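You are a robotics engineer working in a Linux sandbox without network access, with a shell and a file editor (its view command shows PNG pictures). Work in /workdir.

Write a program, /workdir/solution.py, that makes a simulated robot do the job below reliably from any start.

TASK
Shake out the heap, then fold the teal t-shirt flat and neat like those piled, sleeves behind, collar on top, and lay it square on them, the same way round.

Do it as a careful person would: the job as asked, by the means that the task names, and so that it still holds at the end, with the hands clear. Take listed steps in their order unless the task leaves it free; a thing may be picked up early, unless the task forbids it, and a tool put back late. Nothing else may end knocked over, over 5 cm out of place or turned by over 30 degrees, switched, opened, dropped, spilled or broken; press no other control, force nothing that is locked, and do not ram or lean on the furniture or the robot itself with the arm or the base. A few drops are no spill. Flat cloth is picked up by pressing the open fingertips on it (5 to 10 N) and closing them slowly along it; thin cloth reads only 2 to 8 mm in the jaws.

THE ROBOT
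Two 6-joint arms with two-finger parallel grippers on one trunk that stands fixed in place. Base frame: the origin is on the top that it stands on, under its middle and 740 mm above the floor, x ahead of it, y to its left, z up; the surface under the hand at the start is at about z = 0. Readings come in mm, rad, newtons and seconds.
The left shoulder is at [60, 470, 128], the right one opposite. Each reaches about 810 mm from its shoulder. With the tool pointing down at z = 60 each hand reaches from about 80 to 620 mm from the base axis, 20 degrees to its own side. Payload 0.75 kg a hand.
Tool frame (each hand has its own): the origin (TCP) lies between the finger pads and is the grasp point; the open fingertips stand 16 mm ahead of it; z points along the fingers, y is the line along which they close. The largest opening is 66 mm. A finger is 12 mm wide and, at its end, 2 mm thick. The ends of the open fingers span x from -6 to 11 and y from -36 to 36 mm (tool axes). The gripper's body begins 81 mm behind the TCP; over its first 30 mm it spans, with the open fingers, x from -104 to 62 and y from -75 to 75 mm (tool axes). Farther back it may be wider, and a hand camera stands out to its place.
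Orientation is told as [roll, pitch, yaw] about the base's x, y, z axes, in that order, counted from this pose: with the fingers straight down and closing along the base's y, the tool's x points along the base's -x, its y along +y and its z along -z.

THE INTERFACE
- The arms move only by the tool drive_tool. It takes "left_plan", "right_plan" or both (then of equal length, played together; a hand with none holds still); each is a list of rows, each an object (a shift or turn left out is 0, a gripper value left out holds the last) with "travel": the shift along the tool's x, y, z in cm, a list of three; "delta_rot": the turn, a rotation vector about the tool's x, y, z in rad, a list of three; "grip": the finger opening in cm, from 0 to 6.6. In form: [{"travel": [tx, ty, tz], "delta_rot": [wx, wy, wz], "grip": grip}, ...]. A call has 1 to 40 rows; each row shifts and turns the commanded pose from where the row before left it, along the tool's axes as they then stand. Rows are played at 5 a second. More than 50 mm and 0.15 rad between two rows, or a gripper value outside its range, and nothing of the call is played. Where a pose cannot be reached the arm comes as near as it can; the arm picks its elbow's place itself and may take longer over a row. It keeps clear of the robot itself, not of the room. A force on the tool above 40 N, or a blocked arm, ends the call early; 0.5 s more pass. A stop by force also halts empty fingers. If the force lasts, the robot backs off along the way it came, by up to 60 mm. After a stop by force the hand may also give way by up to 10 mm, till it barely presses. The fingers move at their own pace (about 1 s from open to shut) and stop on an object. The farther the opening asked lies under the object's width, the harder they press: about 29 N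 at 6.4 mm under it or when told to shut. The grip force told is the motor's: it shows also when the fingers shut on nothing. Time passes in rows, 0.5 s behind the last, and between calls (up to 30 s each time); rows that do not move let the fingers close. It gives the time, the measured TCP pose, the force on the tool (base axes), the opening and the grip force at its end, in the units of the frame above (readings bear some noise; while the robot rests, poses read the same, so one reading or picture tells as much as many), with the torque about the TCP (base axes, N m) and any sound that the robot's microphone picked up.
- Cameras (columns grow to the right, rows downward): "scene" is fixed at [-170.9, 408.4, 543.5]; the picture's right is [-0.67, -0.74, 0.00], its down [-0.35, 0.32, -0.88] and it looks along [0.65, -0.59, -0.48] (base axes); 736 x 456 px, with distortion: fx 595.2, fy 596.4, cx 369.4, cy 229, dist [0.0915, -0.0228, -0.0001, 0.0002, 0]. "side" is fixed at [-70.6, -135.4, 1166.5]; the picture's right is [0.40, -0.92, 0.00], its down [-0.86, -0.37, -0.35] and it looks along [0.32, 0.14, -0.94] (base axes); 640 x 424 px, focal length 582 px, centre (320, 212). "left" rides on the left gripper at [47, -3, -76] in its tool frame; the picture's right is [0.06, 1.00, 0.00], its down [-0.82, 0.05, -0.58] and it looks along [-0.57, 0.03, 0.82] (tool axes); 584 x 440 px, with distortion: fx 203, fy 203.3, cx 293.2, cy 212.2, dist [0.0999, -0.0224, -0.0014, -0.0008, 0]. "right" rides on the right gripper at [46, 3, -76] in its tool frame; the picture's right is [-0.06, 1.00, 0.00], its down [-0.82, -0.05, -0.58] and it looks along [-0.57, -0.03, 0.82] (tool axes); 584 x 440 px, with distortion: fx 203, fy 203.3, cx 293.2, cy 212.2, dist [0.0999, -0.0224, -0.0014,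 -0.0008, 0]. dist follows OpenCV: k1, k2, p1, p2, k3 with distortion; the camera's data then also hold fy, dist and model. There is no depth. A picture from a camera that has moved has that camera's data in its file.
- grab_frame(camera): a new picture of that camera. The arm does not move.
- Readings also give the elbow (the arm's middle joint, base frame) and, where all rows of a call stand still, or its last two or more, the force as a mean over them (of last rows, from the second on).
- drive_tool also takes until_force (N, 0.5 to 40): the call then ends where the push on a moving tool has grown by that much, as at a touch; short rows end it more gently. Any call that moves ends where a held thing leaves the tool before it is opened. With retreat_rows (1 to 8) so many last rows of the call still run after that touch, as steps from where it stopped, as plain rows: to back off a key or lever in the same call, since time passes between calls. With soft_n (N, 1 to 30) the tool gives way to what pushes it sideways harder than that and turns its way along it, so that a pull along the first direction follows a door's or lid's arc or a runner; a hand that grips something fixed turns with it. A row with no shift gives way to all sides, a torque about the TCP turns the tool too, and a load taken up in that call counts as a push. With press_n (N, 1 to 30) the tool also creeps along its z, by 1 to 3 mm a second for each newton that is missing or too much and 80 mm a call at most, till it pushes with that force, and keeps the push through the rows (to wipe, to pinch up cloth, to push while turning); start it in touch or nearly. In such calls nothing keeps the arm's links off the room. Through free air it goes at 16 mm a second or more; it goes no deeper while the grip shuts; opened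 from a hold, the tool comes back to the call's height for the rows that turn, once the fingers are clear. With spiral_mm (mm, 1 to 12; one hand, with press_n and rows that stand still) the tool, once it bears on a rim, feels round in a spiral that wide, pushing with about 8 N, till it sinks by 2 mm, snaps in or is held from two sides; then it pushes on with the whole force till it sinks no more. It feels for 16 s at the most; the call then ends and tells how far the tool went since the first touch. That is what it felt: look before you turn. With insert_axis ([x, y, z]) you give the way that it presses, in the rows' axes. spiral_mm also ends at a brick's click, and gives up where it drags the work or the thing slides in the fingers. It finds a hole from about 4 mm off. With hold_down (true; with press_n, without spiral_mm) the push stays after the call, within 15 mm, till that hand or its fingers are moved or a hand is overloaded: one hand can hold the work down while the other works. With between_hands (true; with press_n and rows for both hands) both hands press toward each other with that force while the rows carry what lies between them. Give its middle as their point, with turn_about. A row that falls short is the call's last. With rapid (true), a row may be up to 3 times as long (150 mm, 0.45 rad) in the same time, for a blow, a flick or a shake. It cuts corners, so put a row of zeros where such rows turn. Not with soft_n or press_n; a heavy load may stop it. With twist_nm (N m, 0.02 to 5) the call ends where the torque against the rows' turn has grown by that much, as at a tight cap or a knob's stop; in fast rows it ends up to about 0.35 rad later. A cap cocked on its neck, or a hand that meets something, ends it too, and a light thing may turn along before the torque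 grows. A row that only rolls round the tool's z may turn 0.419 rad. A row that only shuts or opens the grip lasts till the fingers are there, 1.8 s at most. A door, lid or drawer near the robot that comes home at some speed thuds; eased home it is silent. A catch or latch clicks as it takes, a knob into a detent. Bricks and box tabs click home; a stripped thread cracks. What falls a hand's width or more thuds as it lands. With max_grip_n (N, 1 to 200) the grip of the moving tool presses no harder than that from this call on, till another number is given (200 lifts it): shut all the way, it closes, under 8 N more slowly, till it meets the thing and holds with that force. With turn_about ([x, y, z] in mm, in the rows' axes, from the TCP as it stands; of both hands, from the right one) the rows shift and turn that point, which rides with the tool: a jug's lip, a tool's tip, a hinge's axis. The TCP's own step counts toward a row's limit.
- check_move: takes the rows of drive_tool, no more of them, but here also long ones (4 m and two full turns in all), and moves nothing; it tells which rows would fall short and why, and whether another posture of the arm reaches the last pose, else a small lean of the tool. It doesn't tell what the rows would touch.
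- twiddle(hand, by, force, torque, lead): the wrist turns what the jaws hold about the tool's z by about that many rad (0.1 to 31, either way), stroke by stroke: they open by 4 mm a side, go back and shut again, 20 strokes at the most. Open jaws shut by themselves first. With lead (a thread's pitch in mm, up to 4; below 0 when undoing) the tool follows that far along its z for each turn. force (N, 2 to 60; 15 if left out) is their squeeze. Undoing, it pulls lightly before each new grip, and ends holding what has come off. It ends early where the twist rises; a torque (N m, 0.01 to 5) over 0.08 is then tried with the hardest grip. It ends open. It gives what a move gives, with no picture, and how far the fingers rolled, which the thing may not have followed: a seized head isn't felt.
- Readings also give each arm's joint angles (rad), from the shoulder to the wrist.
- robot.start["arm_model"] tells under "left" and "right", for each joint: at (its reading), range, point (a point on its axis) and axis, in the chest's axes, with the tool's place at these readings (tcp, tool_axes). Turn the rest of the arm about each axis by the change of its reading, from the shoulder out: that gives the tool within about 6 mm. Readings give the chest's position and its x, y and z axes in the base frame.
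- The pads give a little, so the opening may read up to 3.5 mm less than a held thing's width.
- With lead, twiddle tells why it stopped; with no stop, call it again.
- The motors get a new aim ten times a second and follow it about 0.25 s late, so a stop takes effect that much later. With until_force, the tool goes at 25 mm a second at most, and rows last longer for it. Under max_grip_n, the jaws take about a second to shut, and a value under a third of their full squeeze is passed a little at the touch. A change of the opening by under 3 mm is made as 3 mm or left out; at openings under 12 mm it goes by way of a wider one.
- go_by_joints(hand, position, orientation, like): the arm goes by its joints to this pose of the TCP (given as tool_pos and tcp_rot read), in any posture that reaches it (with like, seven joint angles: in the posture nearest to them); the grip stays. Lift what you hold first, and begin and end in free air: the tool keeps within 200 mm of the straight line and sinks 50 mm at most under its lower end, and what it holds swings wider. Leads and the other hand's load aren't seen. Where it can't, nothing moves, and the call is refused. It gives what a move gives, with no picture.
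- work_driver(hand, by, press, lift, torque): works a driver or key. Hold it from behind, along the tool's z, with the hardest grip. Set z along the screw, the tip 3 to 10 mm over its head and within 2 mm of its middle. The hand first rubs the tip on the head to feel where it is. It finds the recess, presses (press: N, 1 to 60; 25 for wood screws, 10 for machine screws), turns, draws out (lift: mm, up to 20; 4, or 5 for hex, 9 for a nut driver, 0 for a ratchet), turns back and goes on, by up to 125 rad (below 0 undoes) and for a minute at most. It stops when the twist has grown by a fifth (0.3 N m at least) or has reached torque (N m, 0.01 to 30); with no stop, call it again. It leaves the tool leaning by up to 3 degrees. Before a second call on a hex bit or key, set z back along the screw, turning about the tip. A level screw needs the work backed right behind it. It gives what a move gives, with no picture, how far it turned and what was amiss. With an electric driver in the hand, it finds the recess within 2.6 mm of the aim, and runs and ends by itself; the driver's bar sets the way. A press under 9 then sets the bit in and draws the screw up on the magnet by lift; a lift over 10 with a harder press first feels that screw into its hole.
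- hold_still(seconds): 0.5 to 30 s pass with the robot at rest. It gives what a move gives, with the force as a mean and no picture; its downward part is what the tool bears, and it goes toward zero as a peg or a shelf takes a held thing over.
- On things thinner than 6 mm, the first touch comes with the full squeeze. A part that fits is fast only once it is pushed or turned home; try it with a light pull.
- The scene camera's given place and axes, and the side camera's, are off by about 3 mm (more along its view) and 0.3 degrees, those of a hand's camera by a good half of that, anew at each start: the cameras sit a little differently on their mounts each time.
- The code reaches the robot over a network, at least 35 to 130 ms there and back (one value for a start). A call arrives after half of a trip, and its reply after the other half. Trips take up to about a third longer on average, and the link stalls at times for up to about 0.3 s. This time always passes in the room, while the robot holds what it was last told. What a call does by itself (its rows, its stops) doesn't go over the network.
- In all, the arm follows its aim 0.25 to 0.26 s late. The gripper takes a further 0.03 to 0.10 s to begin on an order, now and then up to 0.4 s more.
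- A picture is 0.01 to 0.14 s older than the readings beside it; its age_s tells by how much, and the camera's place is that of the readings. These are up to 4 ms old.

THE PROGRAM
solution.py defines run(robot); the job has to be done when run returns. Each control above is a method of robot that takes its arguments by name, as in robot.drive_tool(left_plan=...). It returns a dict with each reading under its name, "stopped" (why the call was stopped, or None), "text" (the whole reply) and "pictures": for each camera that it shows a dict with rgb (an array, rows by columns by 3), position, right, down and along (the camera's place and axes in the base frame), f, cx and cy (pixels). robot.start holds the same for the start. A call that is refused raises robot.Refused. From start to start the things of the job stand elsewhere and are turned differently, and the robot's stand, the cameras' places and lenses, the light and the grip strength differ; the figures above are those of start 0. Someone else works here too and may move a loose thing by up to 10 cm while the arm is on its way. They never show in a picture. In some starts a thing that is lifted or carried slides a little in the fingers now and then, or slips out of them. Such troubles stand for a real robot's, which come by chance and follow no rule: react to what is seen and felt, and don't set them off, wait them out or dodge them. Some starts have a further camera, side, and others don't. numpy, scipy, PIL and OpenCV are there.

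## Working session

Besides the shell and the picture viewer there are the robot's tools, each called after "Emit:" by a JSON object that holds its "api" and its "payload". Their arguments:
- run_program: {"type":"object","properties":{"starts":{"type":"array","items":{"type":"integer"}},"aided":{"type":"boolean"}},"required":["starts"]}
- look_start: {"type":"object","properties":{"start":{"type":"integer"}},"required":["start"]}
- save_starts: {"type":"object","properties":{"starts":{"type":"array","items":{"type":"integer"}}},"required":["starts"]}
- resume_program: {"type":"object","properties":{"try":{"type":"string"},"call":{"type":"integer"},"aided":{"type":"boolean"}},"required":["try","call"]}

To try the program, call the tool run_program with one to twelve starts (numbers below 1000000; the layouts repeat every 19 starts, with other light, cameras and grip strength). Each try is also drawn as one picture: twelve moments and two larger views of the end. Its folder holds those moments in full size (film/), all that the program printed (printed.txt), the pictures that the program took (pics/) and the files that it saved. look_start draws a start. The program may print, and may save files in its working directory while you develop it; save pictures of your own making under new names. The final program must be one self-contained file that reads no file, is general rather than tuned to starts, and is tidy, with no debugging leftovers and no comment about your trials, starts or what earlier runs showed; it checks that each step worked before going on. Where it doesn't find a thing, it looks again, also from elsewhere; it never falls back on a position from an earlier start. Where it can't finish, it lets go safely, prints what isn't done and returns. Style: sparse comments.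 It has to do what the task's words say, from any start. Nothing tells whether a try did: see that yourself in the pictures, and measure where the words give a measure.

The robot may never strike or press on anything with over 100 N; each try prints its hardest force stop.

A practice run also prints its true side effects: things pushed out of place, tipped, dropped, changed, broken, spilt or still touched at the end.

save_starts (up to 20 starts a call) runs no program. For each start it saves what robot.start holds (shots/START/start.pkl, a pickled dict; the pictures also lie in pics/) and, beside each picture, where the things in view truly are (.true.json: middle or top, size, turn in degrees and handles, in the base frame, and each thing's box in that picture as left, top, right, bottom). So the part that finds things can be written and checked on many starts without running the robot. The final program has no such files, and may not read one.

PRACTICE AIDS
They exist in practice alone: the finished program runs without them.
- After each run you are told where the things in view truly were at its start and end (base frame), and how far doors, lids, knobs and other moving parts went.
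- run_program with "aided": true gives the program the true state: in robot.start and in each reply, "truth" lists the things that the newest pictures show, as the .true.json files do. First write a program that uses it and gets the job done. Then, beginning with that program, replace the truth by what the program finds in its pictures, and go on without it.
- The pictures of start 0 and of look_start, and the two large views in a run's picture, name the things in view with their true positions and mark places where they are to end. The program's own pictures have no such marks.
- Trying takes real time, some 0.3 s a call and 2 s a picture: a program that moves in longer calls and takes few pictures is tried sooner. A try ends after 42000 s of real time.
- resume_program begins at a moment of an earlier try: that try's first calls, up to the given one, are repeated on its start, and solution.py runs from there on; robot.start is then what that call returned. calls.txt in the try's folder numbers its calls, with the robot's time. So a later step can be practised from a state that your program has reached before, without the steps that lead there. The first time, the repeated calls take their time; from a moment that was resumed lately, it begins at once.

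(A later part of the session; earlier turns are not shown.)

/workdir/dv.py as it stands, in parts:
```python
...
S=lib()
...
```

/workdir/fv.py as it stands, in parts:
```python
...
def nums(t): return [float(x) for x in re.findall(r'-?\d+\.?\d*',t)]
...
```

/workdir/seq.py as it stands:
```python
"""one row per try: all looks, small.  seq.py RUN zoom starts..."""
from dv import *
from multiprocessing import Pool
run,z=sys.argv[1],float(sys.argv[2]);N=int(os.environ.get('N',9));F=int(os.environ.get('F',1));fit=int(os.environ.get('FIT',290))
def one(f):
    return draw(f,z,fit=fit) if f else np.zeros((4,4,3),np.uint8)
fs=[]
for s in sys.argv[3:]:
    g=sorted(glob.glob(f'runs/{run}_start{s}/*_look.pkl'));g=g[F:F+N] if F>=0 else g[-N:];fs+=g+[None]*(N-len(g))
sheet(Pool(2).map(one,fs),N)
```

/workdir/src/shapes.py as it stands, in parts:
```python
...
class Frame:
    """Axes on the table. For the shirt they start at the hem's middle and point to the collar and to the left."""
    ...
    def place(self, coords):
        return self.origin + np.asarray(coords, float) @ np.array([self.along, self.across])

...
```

View /workdir/v/a.png

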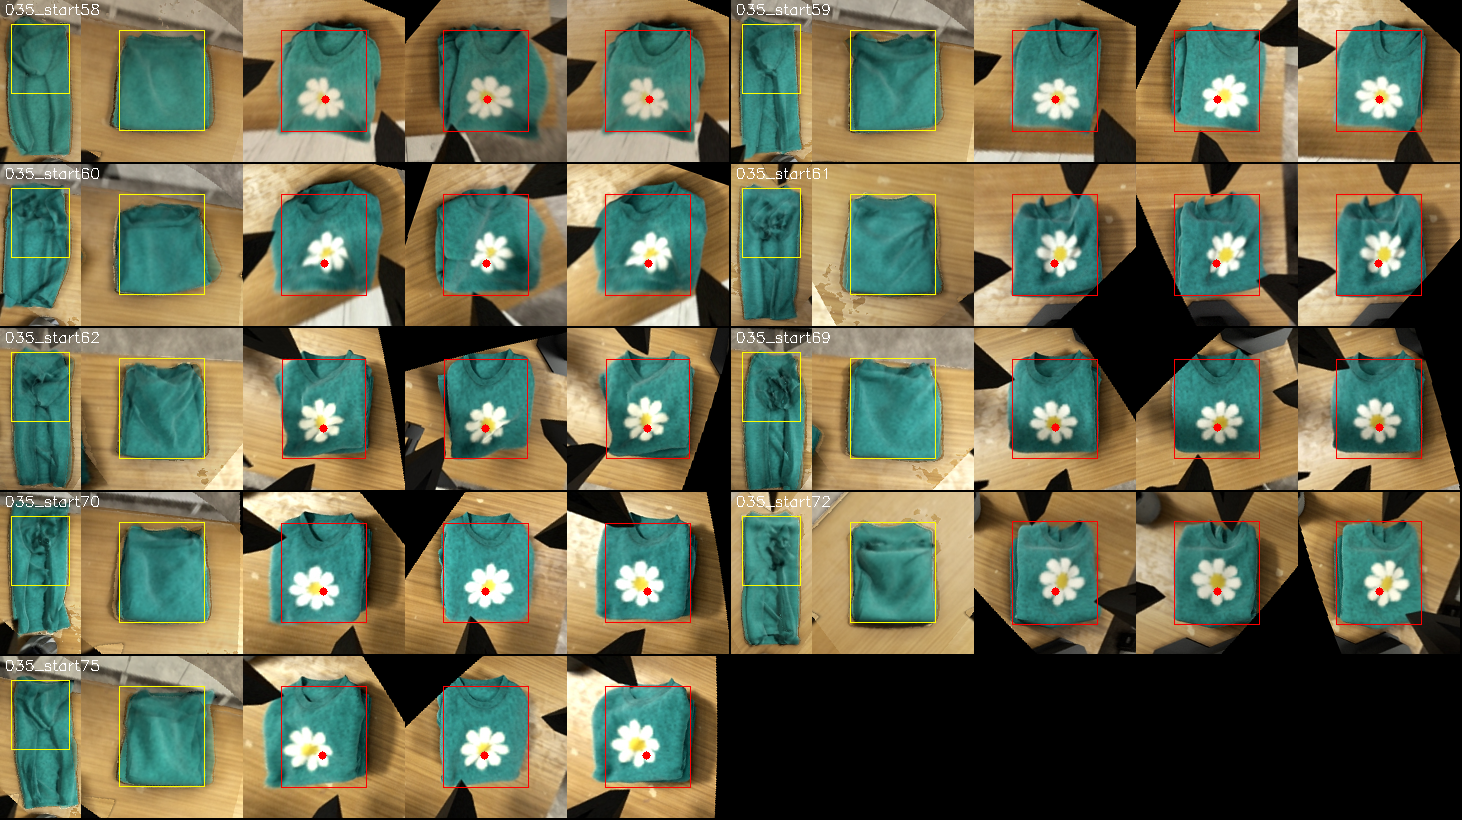

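```bash
cd /workdir && N=12 F=0 FIT=300 python seq.py 035 0.52 57 63 67 60; for s in 57 63 67 60; do echo == $s; grep -h "^>\|SETB\|TEXT\|^< find_hem\|^< shirt\|^< sleeves" runs/035_start$s/log.txt | grep -v "observe\|pinch call\|view_close\|crease_ex\|hem_corners" | cut -c1-150; done
```

```text
== 57
> survey call 0 []
> find_pile call 27 [18 views]
> spread call 37 []
  TEXT 46 13 rows stopped in row 13 (left hand): the held thing left the tool; the commanded pose is now the measured one
  SETBACK spread stopped in row 13 (left hand): the held thing left the tool
> recover call 46 []
> lay_from call 48 [right]
> spread call 56 []
> spread call 84 []
  TEXT 94 13 rows stopped in row 4 (left hand): the held thing left the tool; the commanded pose is now the measured one
  SETBACK spread stopped in row 4 (left hand): the held thing left the tool
> recover call 94 []
> lay_from call 97 [right]
> spread call 109 []
> spread call 142 []
> spread call 167 []
< find_hem {left:G([158.4 215.7],-55,sp 0.0), right:G([123.4 -99.1],35,sp 0.0)}
> lay_flat call 192 [{left:G([158.4 215.7],-55,sp 0.0), right:G([123.4 -99.1],35,sp 0.0)}]
< find_hem {left:G([124.2 149.5],-60,sp 0.0), right:G([412.1  67.2],-150,sp 0.0)}
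> lay_flat call 211 [{left:G([124.2 149.5],-60,sp 0.0), right:G([412.1  67.2],-150,sp 0.0)}]
< shirt_frame Frame([58.9 -8.2],-11.0)
< find_hem {left:G([ 98.2 134.9],-55,sp 0.0), right:G([  47.7 -149.9],35,sp 0.0)}
> turn_over call 232 [{left:G([ 98.2 134.9],-55,sp 0.0), right:G([  47.7 -149.9],35,sp 0.0)}]
  TEXT 245 32 rows left hand out of reach, approached as far as the arm can: row 32 (row 32: the arm would meet the robot's body; short by 6.0 mm and 
> lay_flat call 251 [{left:G([403.5  45.5],-135,sp 0.0), right:G([108.6  21.9],-45,sp 0.0)}]
== 63
> survey call 0 []
> find_pile call 27 [17 views]
> spread call 37 []
< find_hem {left:G([312.7  -1.8],-158,sp 0.0), right:G([ 205.2 -263. ],112,sp 0.0)}
> lay_flat call 61 [{left:G([312.7  -1.8],-158,sp 0.0), right:G([ 205.2 -263. ],112,sp 0.0)}]
< find_hem {left:G([132.4  75.1],-80,sp 0.0), right:G([ -35.7 -158. ],10,sp 0.0)}
> lay_flat call 81 [{left:G([132.4  75.1],-80,sp 0.0), right:G([ -35.7 -158. ],10,sp 0.0)}]
< shirt_frame Frame([ 28.  -37.5],-31.8)
< find_hem {left:G([115.6  79.9],-76,sp 0.0), right:G([ -40.9 -171.1],14,sp 0.0)}
> sleeves_out call 98 [Frame([ 28.  -37.5],-31.8)]
< sleeves_out True
> fold_sides call 98 [Frame([ 28.  -37.5],-31.8)]
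> fold_side call 98 [Frame([ 28.  -37.5],-31.8), 1]
> fold_over call 98 [Frame([ 28.  -37.5],-31.8), 1, [315. 202.], [315.   10.2]]
> fold_over call 121 [Frame([ 30.2 -33.9],-30.9), 1, [ 51.2 137.9], [14.  54.3]]
  TEXT 129 7 rows left hand out of reach, approached as far as the arm can: row 6 (row 6: the arm would meet the robot's body; short by 9.0 mm and 0.0
  TEXT 130 2 rows left hand out of reach, approached as far as the arm can: row 2 (row 2: the arm would meet the robot's body; short by 9.0 mm and 0.0
> fold_side call 138 [Frame([ 32.5 -30.1],-32.9), -1]
> fold_over call 138 [Frame([ 32.5 -30.1],-32.9), -1, [315.  210.6], [315.    1.7]]
> fold_over call 161 [Frame([ 18.2 -52.2],-27.9), -1, [ 78.  147.6], [14.  44.7]]
> both_can_stack call 179 [Frame([ 186.8 -139.5],-25.6)]
> strip_frame call 179 [Frame([ 15.5 -57.4],-25.6)]
> fold_half call 179 [Frame([ 30.7 -42.6],-30.9), 211.05]
  SETBACK pinch no room for a hand
> recover call 179 []
> strip_frame call 184 [Frame([ 15.5 -57.4],-25.6)]
> fold_half call 184 [Frame([ 30.4 -42.4],-31.0), 211.05]
  SETBACK pinch no room for a hand
> recover call 184 []
> strip_frame call 189 [Frame([ 15.5 -57.4],-25.6)]
> fold_half call 189 [Frame([ 30.6 -44. ],-31.0), 211.05]
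  SETBACK pinch no room for a hand
> recover call 189 []
> spread call 194 []
  TEXT 206 2 rows left hand out of reach, approached as far as the arm can: row 2 (row 2: the arm is stretched; short by 12.0 mm and 0.017 rad)
> spread call 218 []
> spread call 241 []
< find_hem {left:G([380.5 -43.6],-166,sp 0.0), right:G([ 231.8 -291.6],104,sp 0.0)}
> lay_flat call 266 [{left:G([380.5 -43.6],-166,sp 0.0), right:G([ 231.8 -291.6],104,sp 0.0)}]
< shirt_frame Frame([ 23.4 -39.7],-32.2)
< find_hem {left:G([115.5  77.4],-78,sp 0.0), right:G([ -43.2 -167.6],12,sp 0.0)}
> turn_over call 286 [{left:G([115.5  77.4],-78,sp 0.0), right:G([ -43.2 -167.6],12,sp 0.0)}]
> lay_flat call 305 [{left:G([413.9   4.8],-135,sp 0.0), right:G([134.3   9. ],-45,sp 0.0)}]
== 67
> survey call 0 []
> find_pile call 27 [18 views]
> spread call 37 []
< find_hem {left:G([339.7 121.8],-137,sp 0.0), right:G([ 336.8 -171.9],133,sp 0.0)}
> lay_flat call 60 [{left:G([339.7 121.8],-137,sp 0.0), right:G([ 336.8 -171.9],133,sp 0.0)}]
< shirt_frame Frame([ 77.5 -25.9],-2.2)
< find_hem {left:G([100.1 117.5],-47,sp 0.0), right:G([  87.7 -167.2],43,sp 0.0)}
> sleeves_out call 78 [Frame([ 77.5 -25.9],-2.2)]
< sleeves_out True
> fold_sides call 78 [Frame([ 77.5 -25.9],-2.2)]
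> fold_side call 78 [Frame([ 77.5 -25.9],-2.2), 1]
> fold_over call 78 [Frame([ 77.5 -25.9],-2.2), 1, [315.  200.3], [315.    7.5]]
> fold_over call 102 [Frame([ 77.5 -25.2],-2.4), 1, [ 59.6 129.9], [14.  57.8]]
> fold_side call 119 [Frame([ 77.6 -24.2],-2.5), -1]
> fold_over call 119 [Frame([ 77.6 -24.2],-2.5), -1, [315.  185.8], [315.   21.9]]
> fold_over call 148 [Frame([ 77.2 -31.7],3.4), -1, [ 56. 132.], [14.  55.7]]
> both_can_stack call 166 [Frame([267.  -22.6],4.5)]
> strip_frame call 166 [Frame([ 77.6 -37.5],4.5)]
> fold_half call 166 [Frame([ 84.4 -28.7],2.1), 220.41]
  SETBACK pinch a hand has no cloth
> recover call 180 []
  TEXT 184 9 rows left hand out of reach, approached as far as the arm can: row 1 (row 1: the arm can't take that pose from this posture; short by 38.
  TEXT 185 8 rows left hand out of reach, approached as far as the arm can: row 1 (row 1: the arm can't take that pose from this posture; short by 39.
  TEXT 186 8 rows left hand out of reach, approached as far as the arm can: row 1 (row 1: the arm can't take that pose from this posture; short by 41.
  TEXT 187 7 rows left hand out of reach, approached as far as the arm can: row 1 (row 1: the arm can't take that pose from this posture; short by 42.
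> recover call 187 []
  TEXT 189 8 rows left hand out of reach, approached as far as the arm can: row 1 (row 1: the arm can't take that pose from this posture; short by 39.
> spread call 193 []
> spread call 216 []
> spread call 243 []
> spread call 270 []
> spread call 297 []
> spread call 324 []
  TEXT 355 16 rows stopped in row 10 (left hand): the held thing left the tool; the commanded pose is now the measured one
== 60
> survey call 0 []
> find_pile call 27 [17 views]
> spread call 37 []
> spread call 60 []
  SETBACK pinch a hand has no cloth
> recover call 77 []
> spread call 84 []
  SETBACK pinch a hand has no cloth
> recover call 102 []
> spread call 113 []
> spread call 137 []
< find_hem {left:G([ 436.6 -112.4],-178,sp 0.0), right:G([ 227.1 -320.7],92,sp 0.0)}
> lay_flat call 165 [{left:G([ 436.6 -112.4],-178,sp 0.0), right:G([ 227.1 -320.7],92,sp 0.0)}]
< shirt_frame Frame([ 83.3 -16.2],-46.3)
< find_hem {left:G([203.   72.9],-91,sp 0.0), right:G([  -6.3 -130.1],-1,sp 0.0)}
> sleeves_out call 182 [Frame([ 83.3 -16.2],-46.3)]
< sleeves_out False
> lay_flat call 182 [{left:G([203.   72.9],-91,sp 0.0), right:G([  -6.3 -130.1],-1,sp 0.0)}]
< shirt_frame Frame([ 84.6 -21.4],-42.1)
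< find_hem {left:G([203.3  82.3],-87,sp 0.0), right:G([ -12.3 -133.7],3,sp 0.0)}
> sleeves_out call 199 [Frame([ 84.6 -21.4],-42.1)]
< sleeves_out False
> fold_sides call 199 [Frame([ 84.6 -21.4],-42.1)]
> fold_side call 199 [Frame([ 84.6 -21.4],-42.1), 1]
> fold_over call 199 [Frame([ 84.6 -21.4],-42.1), 1, [315.  200.3], [315.    9.9]]
> fold_over call 218 [Frame([ 85.6 -20.3],-42.2), 1, [ 17.3 109.6], [14.  59.6]]
> fold_side call 233 [Frame([ 92.7 -12.6],-44.4), -1]
> fold_over call 233 [Frame([ 92.7 -12.6],-44.4), -1, [315.  174.9], [315.   35.3]]
> fold_over call 257 [Frame([ 92.7 -12.6],-39.0), -1, [  4.1 118.6], [14.  68.6]]
> fold_over call 276 [Frame([ 88.2 -18.1],-37.2), -1, [311.  125.8], [311.   64.4]]
> both_can_stack call 290 [Frame([ 236.5 -136.8],-39.6)]
> strip_frame call 290 [Frame([ 90.1 -15.6],-39.6)]
> fold_half call 290 [Frame([ 89.9 -10.4],-40.0), 212.67]
  TEXT 296 3 rows right hand out of reach, approached as far as the arm can: row 3 (row 3: the arm would meet the robot's body; short by 11.0 mm and 0
  TEXT 300 3 rows right hand out of reach, approached as far as the arm can: row 3 (row 3: the arm would meet the robot's body; short by 5.0 mm and 0.
> find_pile call 311 [3 views, [436.4  49.6]]
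> stack call 317 [Frame([ 196.2 -130.6],-36.5), True]
> both_can_stack call 317 [Frame([ 196.2 -130.6],-36.5)]
```

View /workdir/v/a.png

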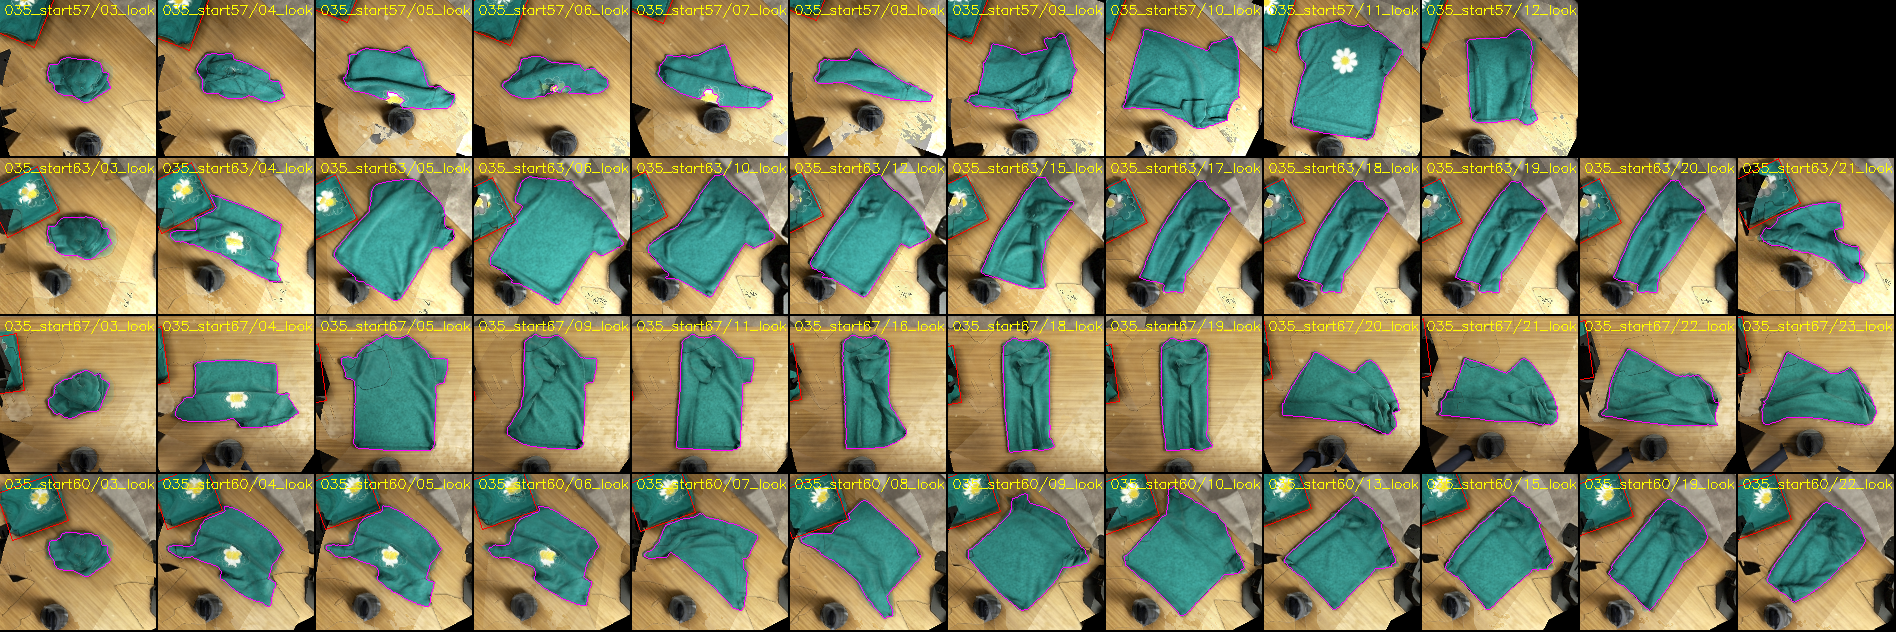

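```bash
cd /workdir && awk '/> fold_half call 166/,/> spread call 193/' runs/035_start67/log.txt | cut -c1-330; awk '/> fold_half call 179/,/> recover call 179/' runs/035_start63/log.txt | cut -c1-250; awk '/> spread call 37/,/> spread call 56/' runs/035_start57/log.txt | cut -c1-250
```

```text
> fold_half call 166 [Frame([ 84.4 -28.7],2.1), 220.41]
< plan_grasps [{left:{yaw:-1.53, lean:[ 0. -1.], grip:45}}, 41.59]
< plan_grasps [{right:{yaw:1.61, lean:[-0.   0.5], grip:45}}, 0.73]
> pinch call 166 [{left:G([83.7 29.3],2,sp 0.0), right:G([ 91.9 -94.1],2,sp 0.0)}]
< plan_grasps [{left:{yaw:-1.53, lean:[ 0. -1.], grip:45}, right:{yaw:1.61, lean:[-0.   0.5], grip:45}}, 42.32]
  reg 184(9,4.2) 102(5,2.3)
  go 167 t203 real 1583  | l [ 84.  29. 135.] e [ 4. -2.  2.] F [ 1. -0.  6.] o 44.9 | r [ 92. -94. 135.] e [ 1. -1.  4.] F [1. 0. 6.] o 45.0
  reg - -
  go 171 t205 real 1586  | l [84. 29. 40.] e [ 1. -3.  5.] F [-2. -2.  5.] o 44.9 | r [ 92. -94.  40.] e [1. 1. 5.] F [-0.  2.  5.] o 45.0
  go 172 t206 real 1596  | l [84. 29.  4.] e [ 1. -7. 16.] F [ 1.  6. 20.] o 45.0 | r [ 92. -94.   4.] e [3. 3. 7.] F [ 2. -2.  6.] o 44.9
  go 173 t207 real 1606  | r [ 92. -94.   1.] e [3. 4. 9.] F [ 1. -4. 12.] o 45.0
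  go 174 t210 real 1645  | r [ 92. -94.   1.] e [5. 4. 9.] F [ 2. -3. 10.] o 1.8
  go 175 t210 real 1659  | l [84. 29. 60.] e [ 1.  4. -8.] F [-1. -1. -8.] o 44.9
  go 176 t211 real 1672  | l [91. 30. 40.] e [ 2. -1.  4.] F [ 1. -0.  5.] o 44.9
  go 177 t212 real 1689  | l [91. 30.  4.] e [ 2. -7. 17.] F [ 0.  3. 17.] o 45.0
  go 178 t213 real 1703  | l [91. 30. 60.] e [ 0.  5. -9.] F [-1.  2. -8.] o 44.9
  go 179 t214 real 1714  | l [98. 31. 40.] e [-1. -1.  4.] F [-1. -2.  4.] o 44.9
  go 180 t215 real 1730  | l [98. 31.  4.] e [ 1. -4. 16.] F [-1. 10. 19.] o 44.9
  SETBACK pinch a hand has no cloth
PRINT a hand has no cloth
> recover call 180 []
  go 181 t217 real 1750  | l [98. 31.  4.] e [ 1. -5. 16.] F [-1.  9. 19.] o 44.9 | r [ 92. -94.   1.] e [-1.  5.  9.] F [-0. -3.  9.] o 39.5
  go 182 t218 real 1768  | l [ 98.  31. 140.] e [ 2.  7. -8.] F [ 1.  1. -8.] o 44.9
  go 183 t220 real 1782  | r [ 92. -94. 140.] e [ 0. -1. -6.] F [ 0.  0. -7.] o 39.8
> observe call 183 [[296.9 -20.2], 5.00]
  TEXT 184 9 rows left hand out of reach, approached as far as the arm can: row 1 (row 1: the arm can't take that pose from this posture; short by 38.0 mm and 0.052 rad)
  TEXT 185 8 rows left hand out of reach, approached as far as the arm can: row 1 (row 1: the arm can't take that pose from this posture; short by 39.0 mm and 0.07 rad)
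  TEXT 186 8 rows left hand out of reach, approached as far as the arm can: row 1 (row 1: the arm can't take that pose from this posture; short by 41.0 mm and 0.07 rad)
  TEXT 187 7 rows left hand out of reach, approached as far as the arm can: row 1 (row 1: the arm can't take that pose from this posture; short by 42.0 mm and 0.07 rad)
  go 187 t224 real 1785  | l [101.  42. 139.] e [0. 0. 0.] F [ 3. -1. -6.] o 65.9 | r [ 148. -149.  248.] e [0. 0. 0.] F [-0.  2. -6.] o 65.8
  go 187 t224 real 1785  | l [101.  42. 139.] e [0. 0. 0.] F [ 3. -1. -6.] o 65.9 | r [ 148. -149.  248.] e [0. 0. 0.] F [-0.  2. -6.] o 65.8
  go 187 t224 real 1785  | l [101.  42. 139.] e [0. 0. 0.] F [ 3. -1. -6.] o 65.9 | r [ 148. -149.  248.] e [0. 0. 0.] F [-0.  2. -6.] o 65.8
  go 187 t224 real 1785  | l [101.  42. 139.] e [0. 0. 0.] F [ 3. -1. -6.] o 65.9 | r [ 148. -149.  248.] e [0. 0. 0.] F [-0.  2. -6.] o 65.8
  SETBACK observe out of reach, approached as far as the arm can: row 1 (row 1: the arm can't take that pose from this posture
PRINT out of reach, approached as far as the arm can: row 1 (row 1: the arm can't take that pose from this posture
> recover call 187 []
  go 188 t225 real 1786  | l [101.  42. 139.] e [ 4.  3. -4.] F [ 3.  0. -6.] o 65.9 | r [ 148. -149.  248.] e [0. 2. 5.] F [3. 9. 5.] o 65.8
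> observe call 188 []
  TEXT 189 8 rows left hand out of reach, approached as far as the arm can: row 1 (row 1: the arm can't take that pose from this posture; short by 39.0 mm and 0.035 rad)
  go 190 t228 real 1788  | l [211. 160. 360.] e [-1.  4.  8.] F [ -3.   6. -11.] o 65.9 | r [ 205. -197.  360.] e [-1. -3.  6.] F [ -4.  -4. -11.] o 65.8
  go 190 t228 real 1788  | l [211. 160. 360.] e [-1.  4.  8.] F [ -3.   6. -11.] o 65.9 | r [ 205. -197.  360.] e [-1. -3.  6.] F [ -4.  -4. -11.] o 65.8
< observe Sight(74908,white 0)
  dump 19 look calls 193
> spread call 193 []
> fold_half call 179 [Frame([ 30.7 -42.6],-30.9), 211.05]
< plan_grasps [{left:{yaw:-2.11, lean:[-0.4 -0.6], grip:45}}, 339.86]
< plan_grasps [{left:{yaw:-2.41, lean:[-0.4 -0.3], grip:40}}, 304.71]
< plan_grasps [{left:{yaw:-2.66, lean:[-0.4 -0.2], grip:40}}, 276.78]
< plan_grasps [{left:{yaw:-2.91, lean:[-0.5 -0.1], grip:40}}, 248.62]
< plan_grasps [{left:{yaw:-0.17, lean:[-0.5  0.1], grip:36}}, 263.81]
< plan_grasps [{right:{yaw:1.03, lean:[0.3 0.4], grip:45}}, 4.12]
> pinch call 179 [{left:G([71.6 14.5],-100,sp 0.0), right:G([   7.9 -118.6],-31,sp 0.0)}]
< plan_grasps [{left:{yaw:-0.17, lean:[-0.5  0.1], grip:36}, right:{yaw:1.03, lean:[0.3 0.4], grip:45}}, 268.69]
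  SETBACK pinch no room for a hand
PRINT no room for a hand
> recover call 179 []
> spread call 37 []
< plan_grasps [{left:{yaw:-1.91, lean:[-0.1 -0.3], grip:45.00}, right:{yaw:1.24, lean:[0.1 0.3], grip:45.00}}, 6.04]
> pinch call 37 [{left:G([295. 144.],161,sp 0.1), right:G([218.6 -75.4],161,sp 0.1)}]
< plan_grasps [{left:{yaw:-1.91, lean:[-0.1 -0.3], grip:45.00}, right:{yaw:1.24, lean:[0.1 0.3], grip:45.00}}, 6.04]
  reg 192(5,3.3) 197(3,1.6)
  go 38 t54 real 115  | l [295. 144. 135.] e [-6.  0. -0.] F [-7.  8. -1.] o 45.0 | r [219. -75. 135.] e [4. 6. 6.] F [-1.  1.  4.] o 45.0
  reg 30(1,0.5) 28(6,1.3)
  go 42 t57 real 118  | l [295. 144.  40.] e [-1. -2.  4.] F [ 2. -1.  5.] o 45.0 | r [219. -75.  40.] e [5. 7. 6.] F [-0.  2.  6.] o 45.0
  go 43 t58 real 129  | l [295. 144.   2.] e [0. 0. 3.] F [ 1. -3.  6.] o 45.0 | r [219. -75.   1.] e [0. 1. 6.] F [1. 3. 6.] o 45.0
  go 44 t59 real 142  | l [295. 144.  -1.] e [0. 0. 6.] F [ 0.  0. 11.] o 45.4 | r [219. -75.  -2.] e [0. 1. 8.] F [-2. -3. 14.] o 45.0
  go 45 t61 real 195  | l [295. 144.  -1.] e [-4.  1.  6.] F [-6.  6. 15.] o 1.8 | r [219. -75.  -2.] e [-15.   7.   8.] F [-8. -3. 11.] o 2.2
  TEXT 46 13 rows stopped in row 13 (left hand): the held thing left the tool; the commanded pose is now the measured one
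  go 46 t65 real 264 stopped in row 13 (left hand): the held thing left the tool; the commanded pose is now the | l [311.  80. 434.] e [0. 0. 0.] F [-4.  5. -7.] o 0.0 | r [ 246. -165.  436.] e [0. 0. 0.] F [ 5.  6. 12.] o 2.2
  SETBACK spread stopped in row 13 (left hand): the held thing left the tool
PRINT stopped in row 13 (left hand): the held thing left the tool
> recover call 46 []
  go 47 t66 real 287  | l [311.  80. 434.] e [ 4. -4. -8.] F [ 12. -13.  17.] o 40.0
  go 48 t70 real 356  | l [290. 410. 300.] e [ 2. -1.  0.] F [ 6. -2.  5.] o 40.0
> lay_from call 48 [right]
  go 49 t71 real 370  | r [ 246. -165.  436.] e [-1. -2. -0.] F [ -5.  -8. -15.] o 2.2
  go 50 t76 real 470  | r [ 198. -155.   65.] e [-1. -2. -3.] F [ 4. 10. -1.] o 2.2
  go 51 t78 real 496  | r [ 198. -155.  155.] e [-1. -2. -8.] F [ 1.  0. -6.] o 45.1
  go 52 t79 real 499  | l [290. 410. 300.] e [ 1.  0. -1.] F [ 5. -2.  4.] o 40.0 | r [ 198. -155.  155.] e [-1. -2. -7.] F [ 1.  2. -6.] o 45.1
> observe call 52 []
  go 53 t82 real 501  | l [174. 217. 360.] e [ 0.  1. -3.] F [-2.  4. -4.] o 66.0 | r [ 184. -152.  360.] e [ 0.  0. -7.] F [ 2.  0. -6.] o 66.0
< observe Sight(42684,white 2032)
  dump 4 look calls 56
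> spread call 56 []
```

```bash
cd /workdir && python fv.py 0.75 10 035_start58 035_start59 035_start60 035_start61 035_start62 035_start63 035_start67 035_start69 035_start70 035_start72 035_start75 2>&1 | tail -3; grep -h "> fold_over\|< crease" runs/035_start{58,59,60,61,62,63,67,69,70,72,75}/log.txt | sed 's/.*Frame[^)]*), /\n/; s/< crease_excess//' | tr -d '\n' | sed 's/\]\]/]]/g; s/ \?\(-\?1, \[\)/\n\1/g' | head -70
```

```text
    if l.startswith('> fold_over'): n=np.array(nums(l.split('[[')[1]));last[2].append((n[:2],n[2:4]))
                                                    ~~~~~~~~~~~~~^^^
IndexError: list index out of range

1, [315.  207.9], [315.    1.6]] 12.21 0.21
1, [ 12.1 113.1], [14.  63.1]] 3.21 1.21
-1, [315.  234.6], [315. -25.]] 7.21 1.21
-1, [14.3 97.4], [14.  47.4]] -15.79
1, [315.  231.9], [315.  -22.3]] -13.77
-1, [315.  212.5], [315.  -3.]] 9.23 1.23
-1, [ 62.2 132.5], [14. 57.]] -7.77
1, [315.  200.3], [315.    9.9]] 9.89 -4.11
1, [ 17.3 109.6], [14.  59.6]] -7.11
-1, [315.  174.9], [315.   35.3]] 44.89 28.89 29.89
-1, [  4.1 118.6], [14.  68.6]] 8.89 -3.11
-1, [311.  125.8], [311.   64.4]]
1, [315.  191.3], [315.   16.4]] 2.15
1, [ 50.6 137.9], [14.  49.8]] -0.85
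-1, [315. 204.], [315.    3.7]] 23.15 21.15 -8.85
-1, [ 45. 157.], [14.  30.7]] -7.85
1, [315.  187.8], [315.   15.1]] 7.57 7.57 4.57 3.57 -0.43
1, [ 52.4 120.1], [14.  62.7]] 0.00
-1, [315. 205.], [315.   -2.2]] 13.57 15.57 -3.43
-1, [21.7 95.4], [14.  45.4]] -33.43
1, [315. 202.], [315.   10.2]] 7.89 3.89 -4.11
1, [ 51.2 137.9], [14.  54.3]] 0.00
-1, [315.  210.6], [315.    1.7]] 2.89 0.89
-1, [ 78.  147.6], [14.  44.7]] -20.11
1, [315.  200.3], [315.    7.5]] 13.13 7.13 -1.87
1, [ 59.6 129.9], [14.  57.8]] -0.87
-1, [315.  185.8], [315.   21.9]] 15.13 9.13 7.13 15.13
-1, [ 56. 132.], [14.  55.7]] -11.87
1, [315.  199.8], [315.    5.5]] 4.30 2.30
1, [ 44.  134.3], [14.  51.1]] -3.70
-1, [315. 189.], [315.   16.4]] 19.30 10.30 1.30
-1, [ 24.8 106.1], [14.  56.1]] 0.00
-1, [370.2 109.6], [370.2  59.6]]
1, [315.  202.6], [315.    8.2]] 21.59 5.59 0.59
-1, [315.  191.1], [315.   19.7]] 3.59 2.59
-1, [ 66.9 154. ], [14.  36.8]] -15.41
1, [315.  200.7], [315.   8.]] 4.65 4.65 -3.35
1, [ 23.1 107.8], [14.  57.8]] -10.35
-1, [315.  179.7], [315.  29.]] 5.65 -0.35
-1, [ 49.5 131.7], [14. 57.]] -6.35
1, [315.  199.9], [315.    7.9]] 20.09 7.09 1.09
1, [ 69.2 127.1], [14.  60.7]] 5.09 2.09
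-1, [315.  187.8], [315.   20.1]] 22.09 2.09
-1, [ 42.6 126. ], [14.  61.9]] -6.91
```

```bash
cd /workdir && python - <<'E'
s=open('fv.py').read()
s=s.replace("""n=np.array(nums(l.split('[[')[1]));last[2].append((n[:2],n[2:4]))""","""n=np.array(nums(l.split('Frame')[1]));f=S.Frame(n[:2],np.radians(n[2]));last[2].append((f.place(n[4:6]*(1,n[3])),f.place(n[6:8]*(1,n[3]))))""")
open('fv.py','w').write(s)
E
python fv.py 0.7 11 035_start58 035_start59 035_start60 035_start61 035_start62 035_start63 035_start67 035_start69 035_start70 035_start72 035_start75
```

```text
(no output)
```

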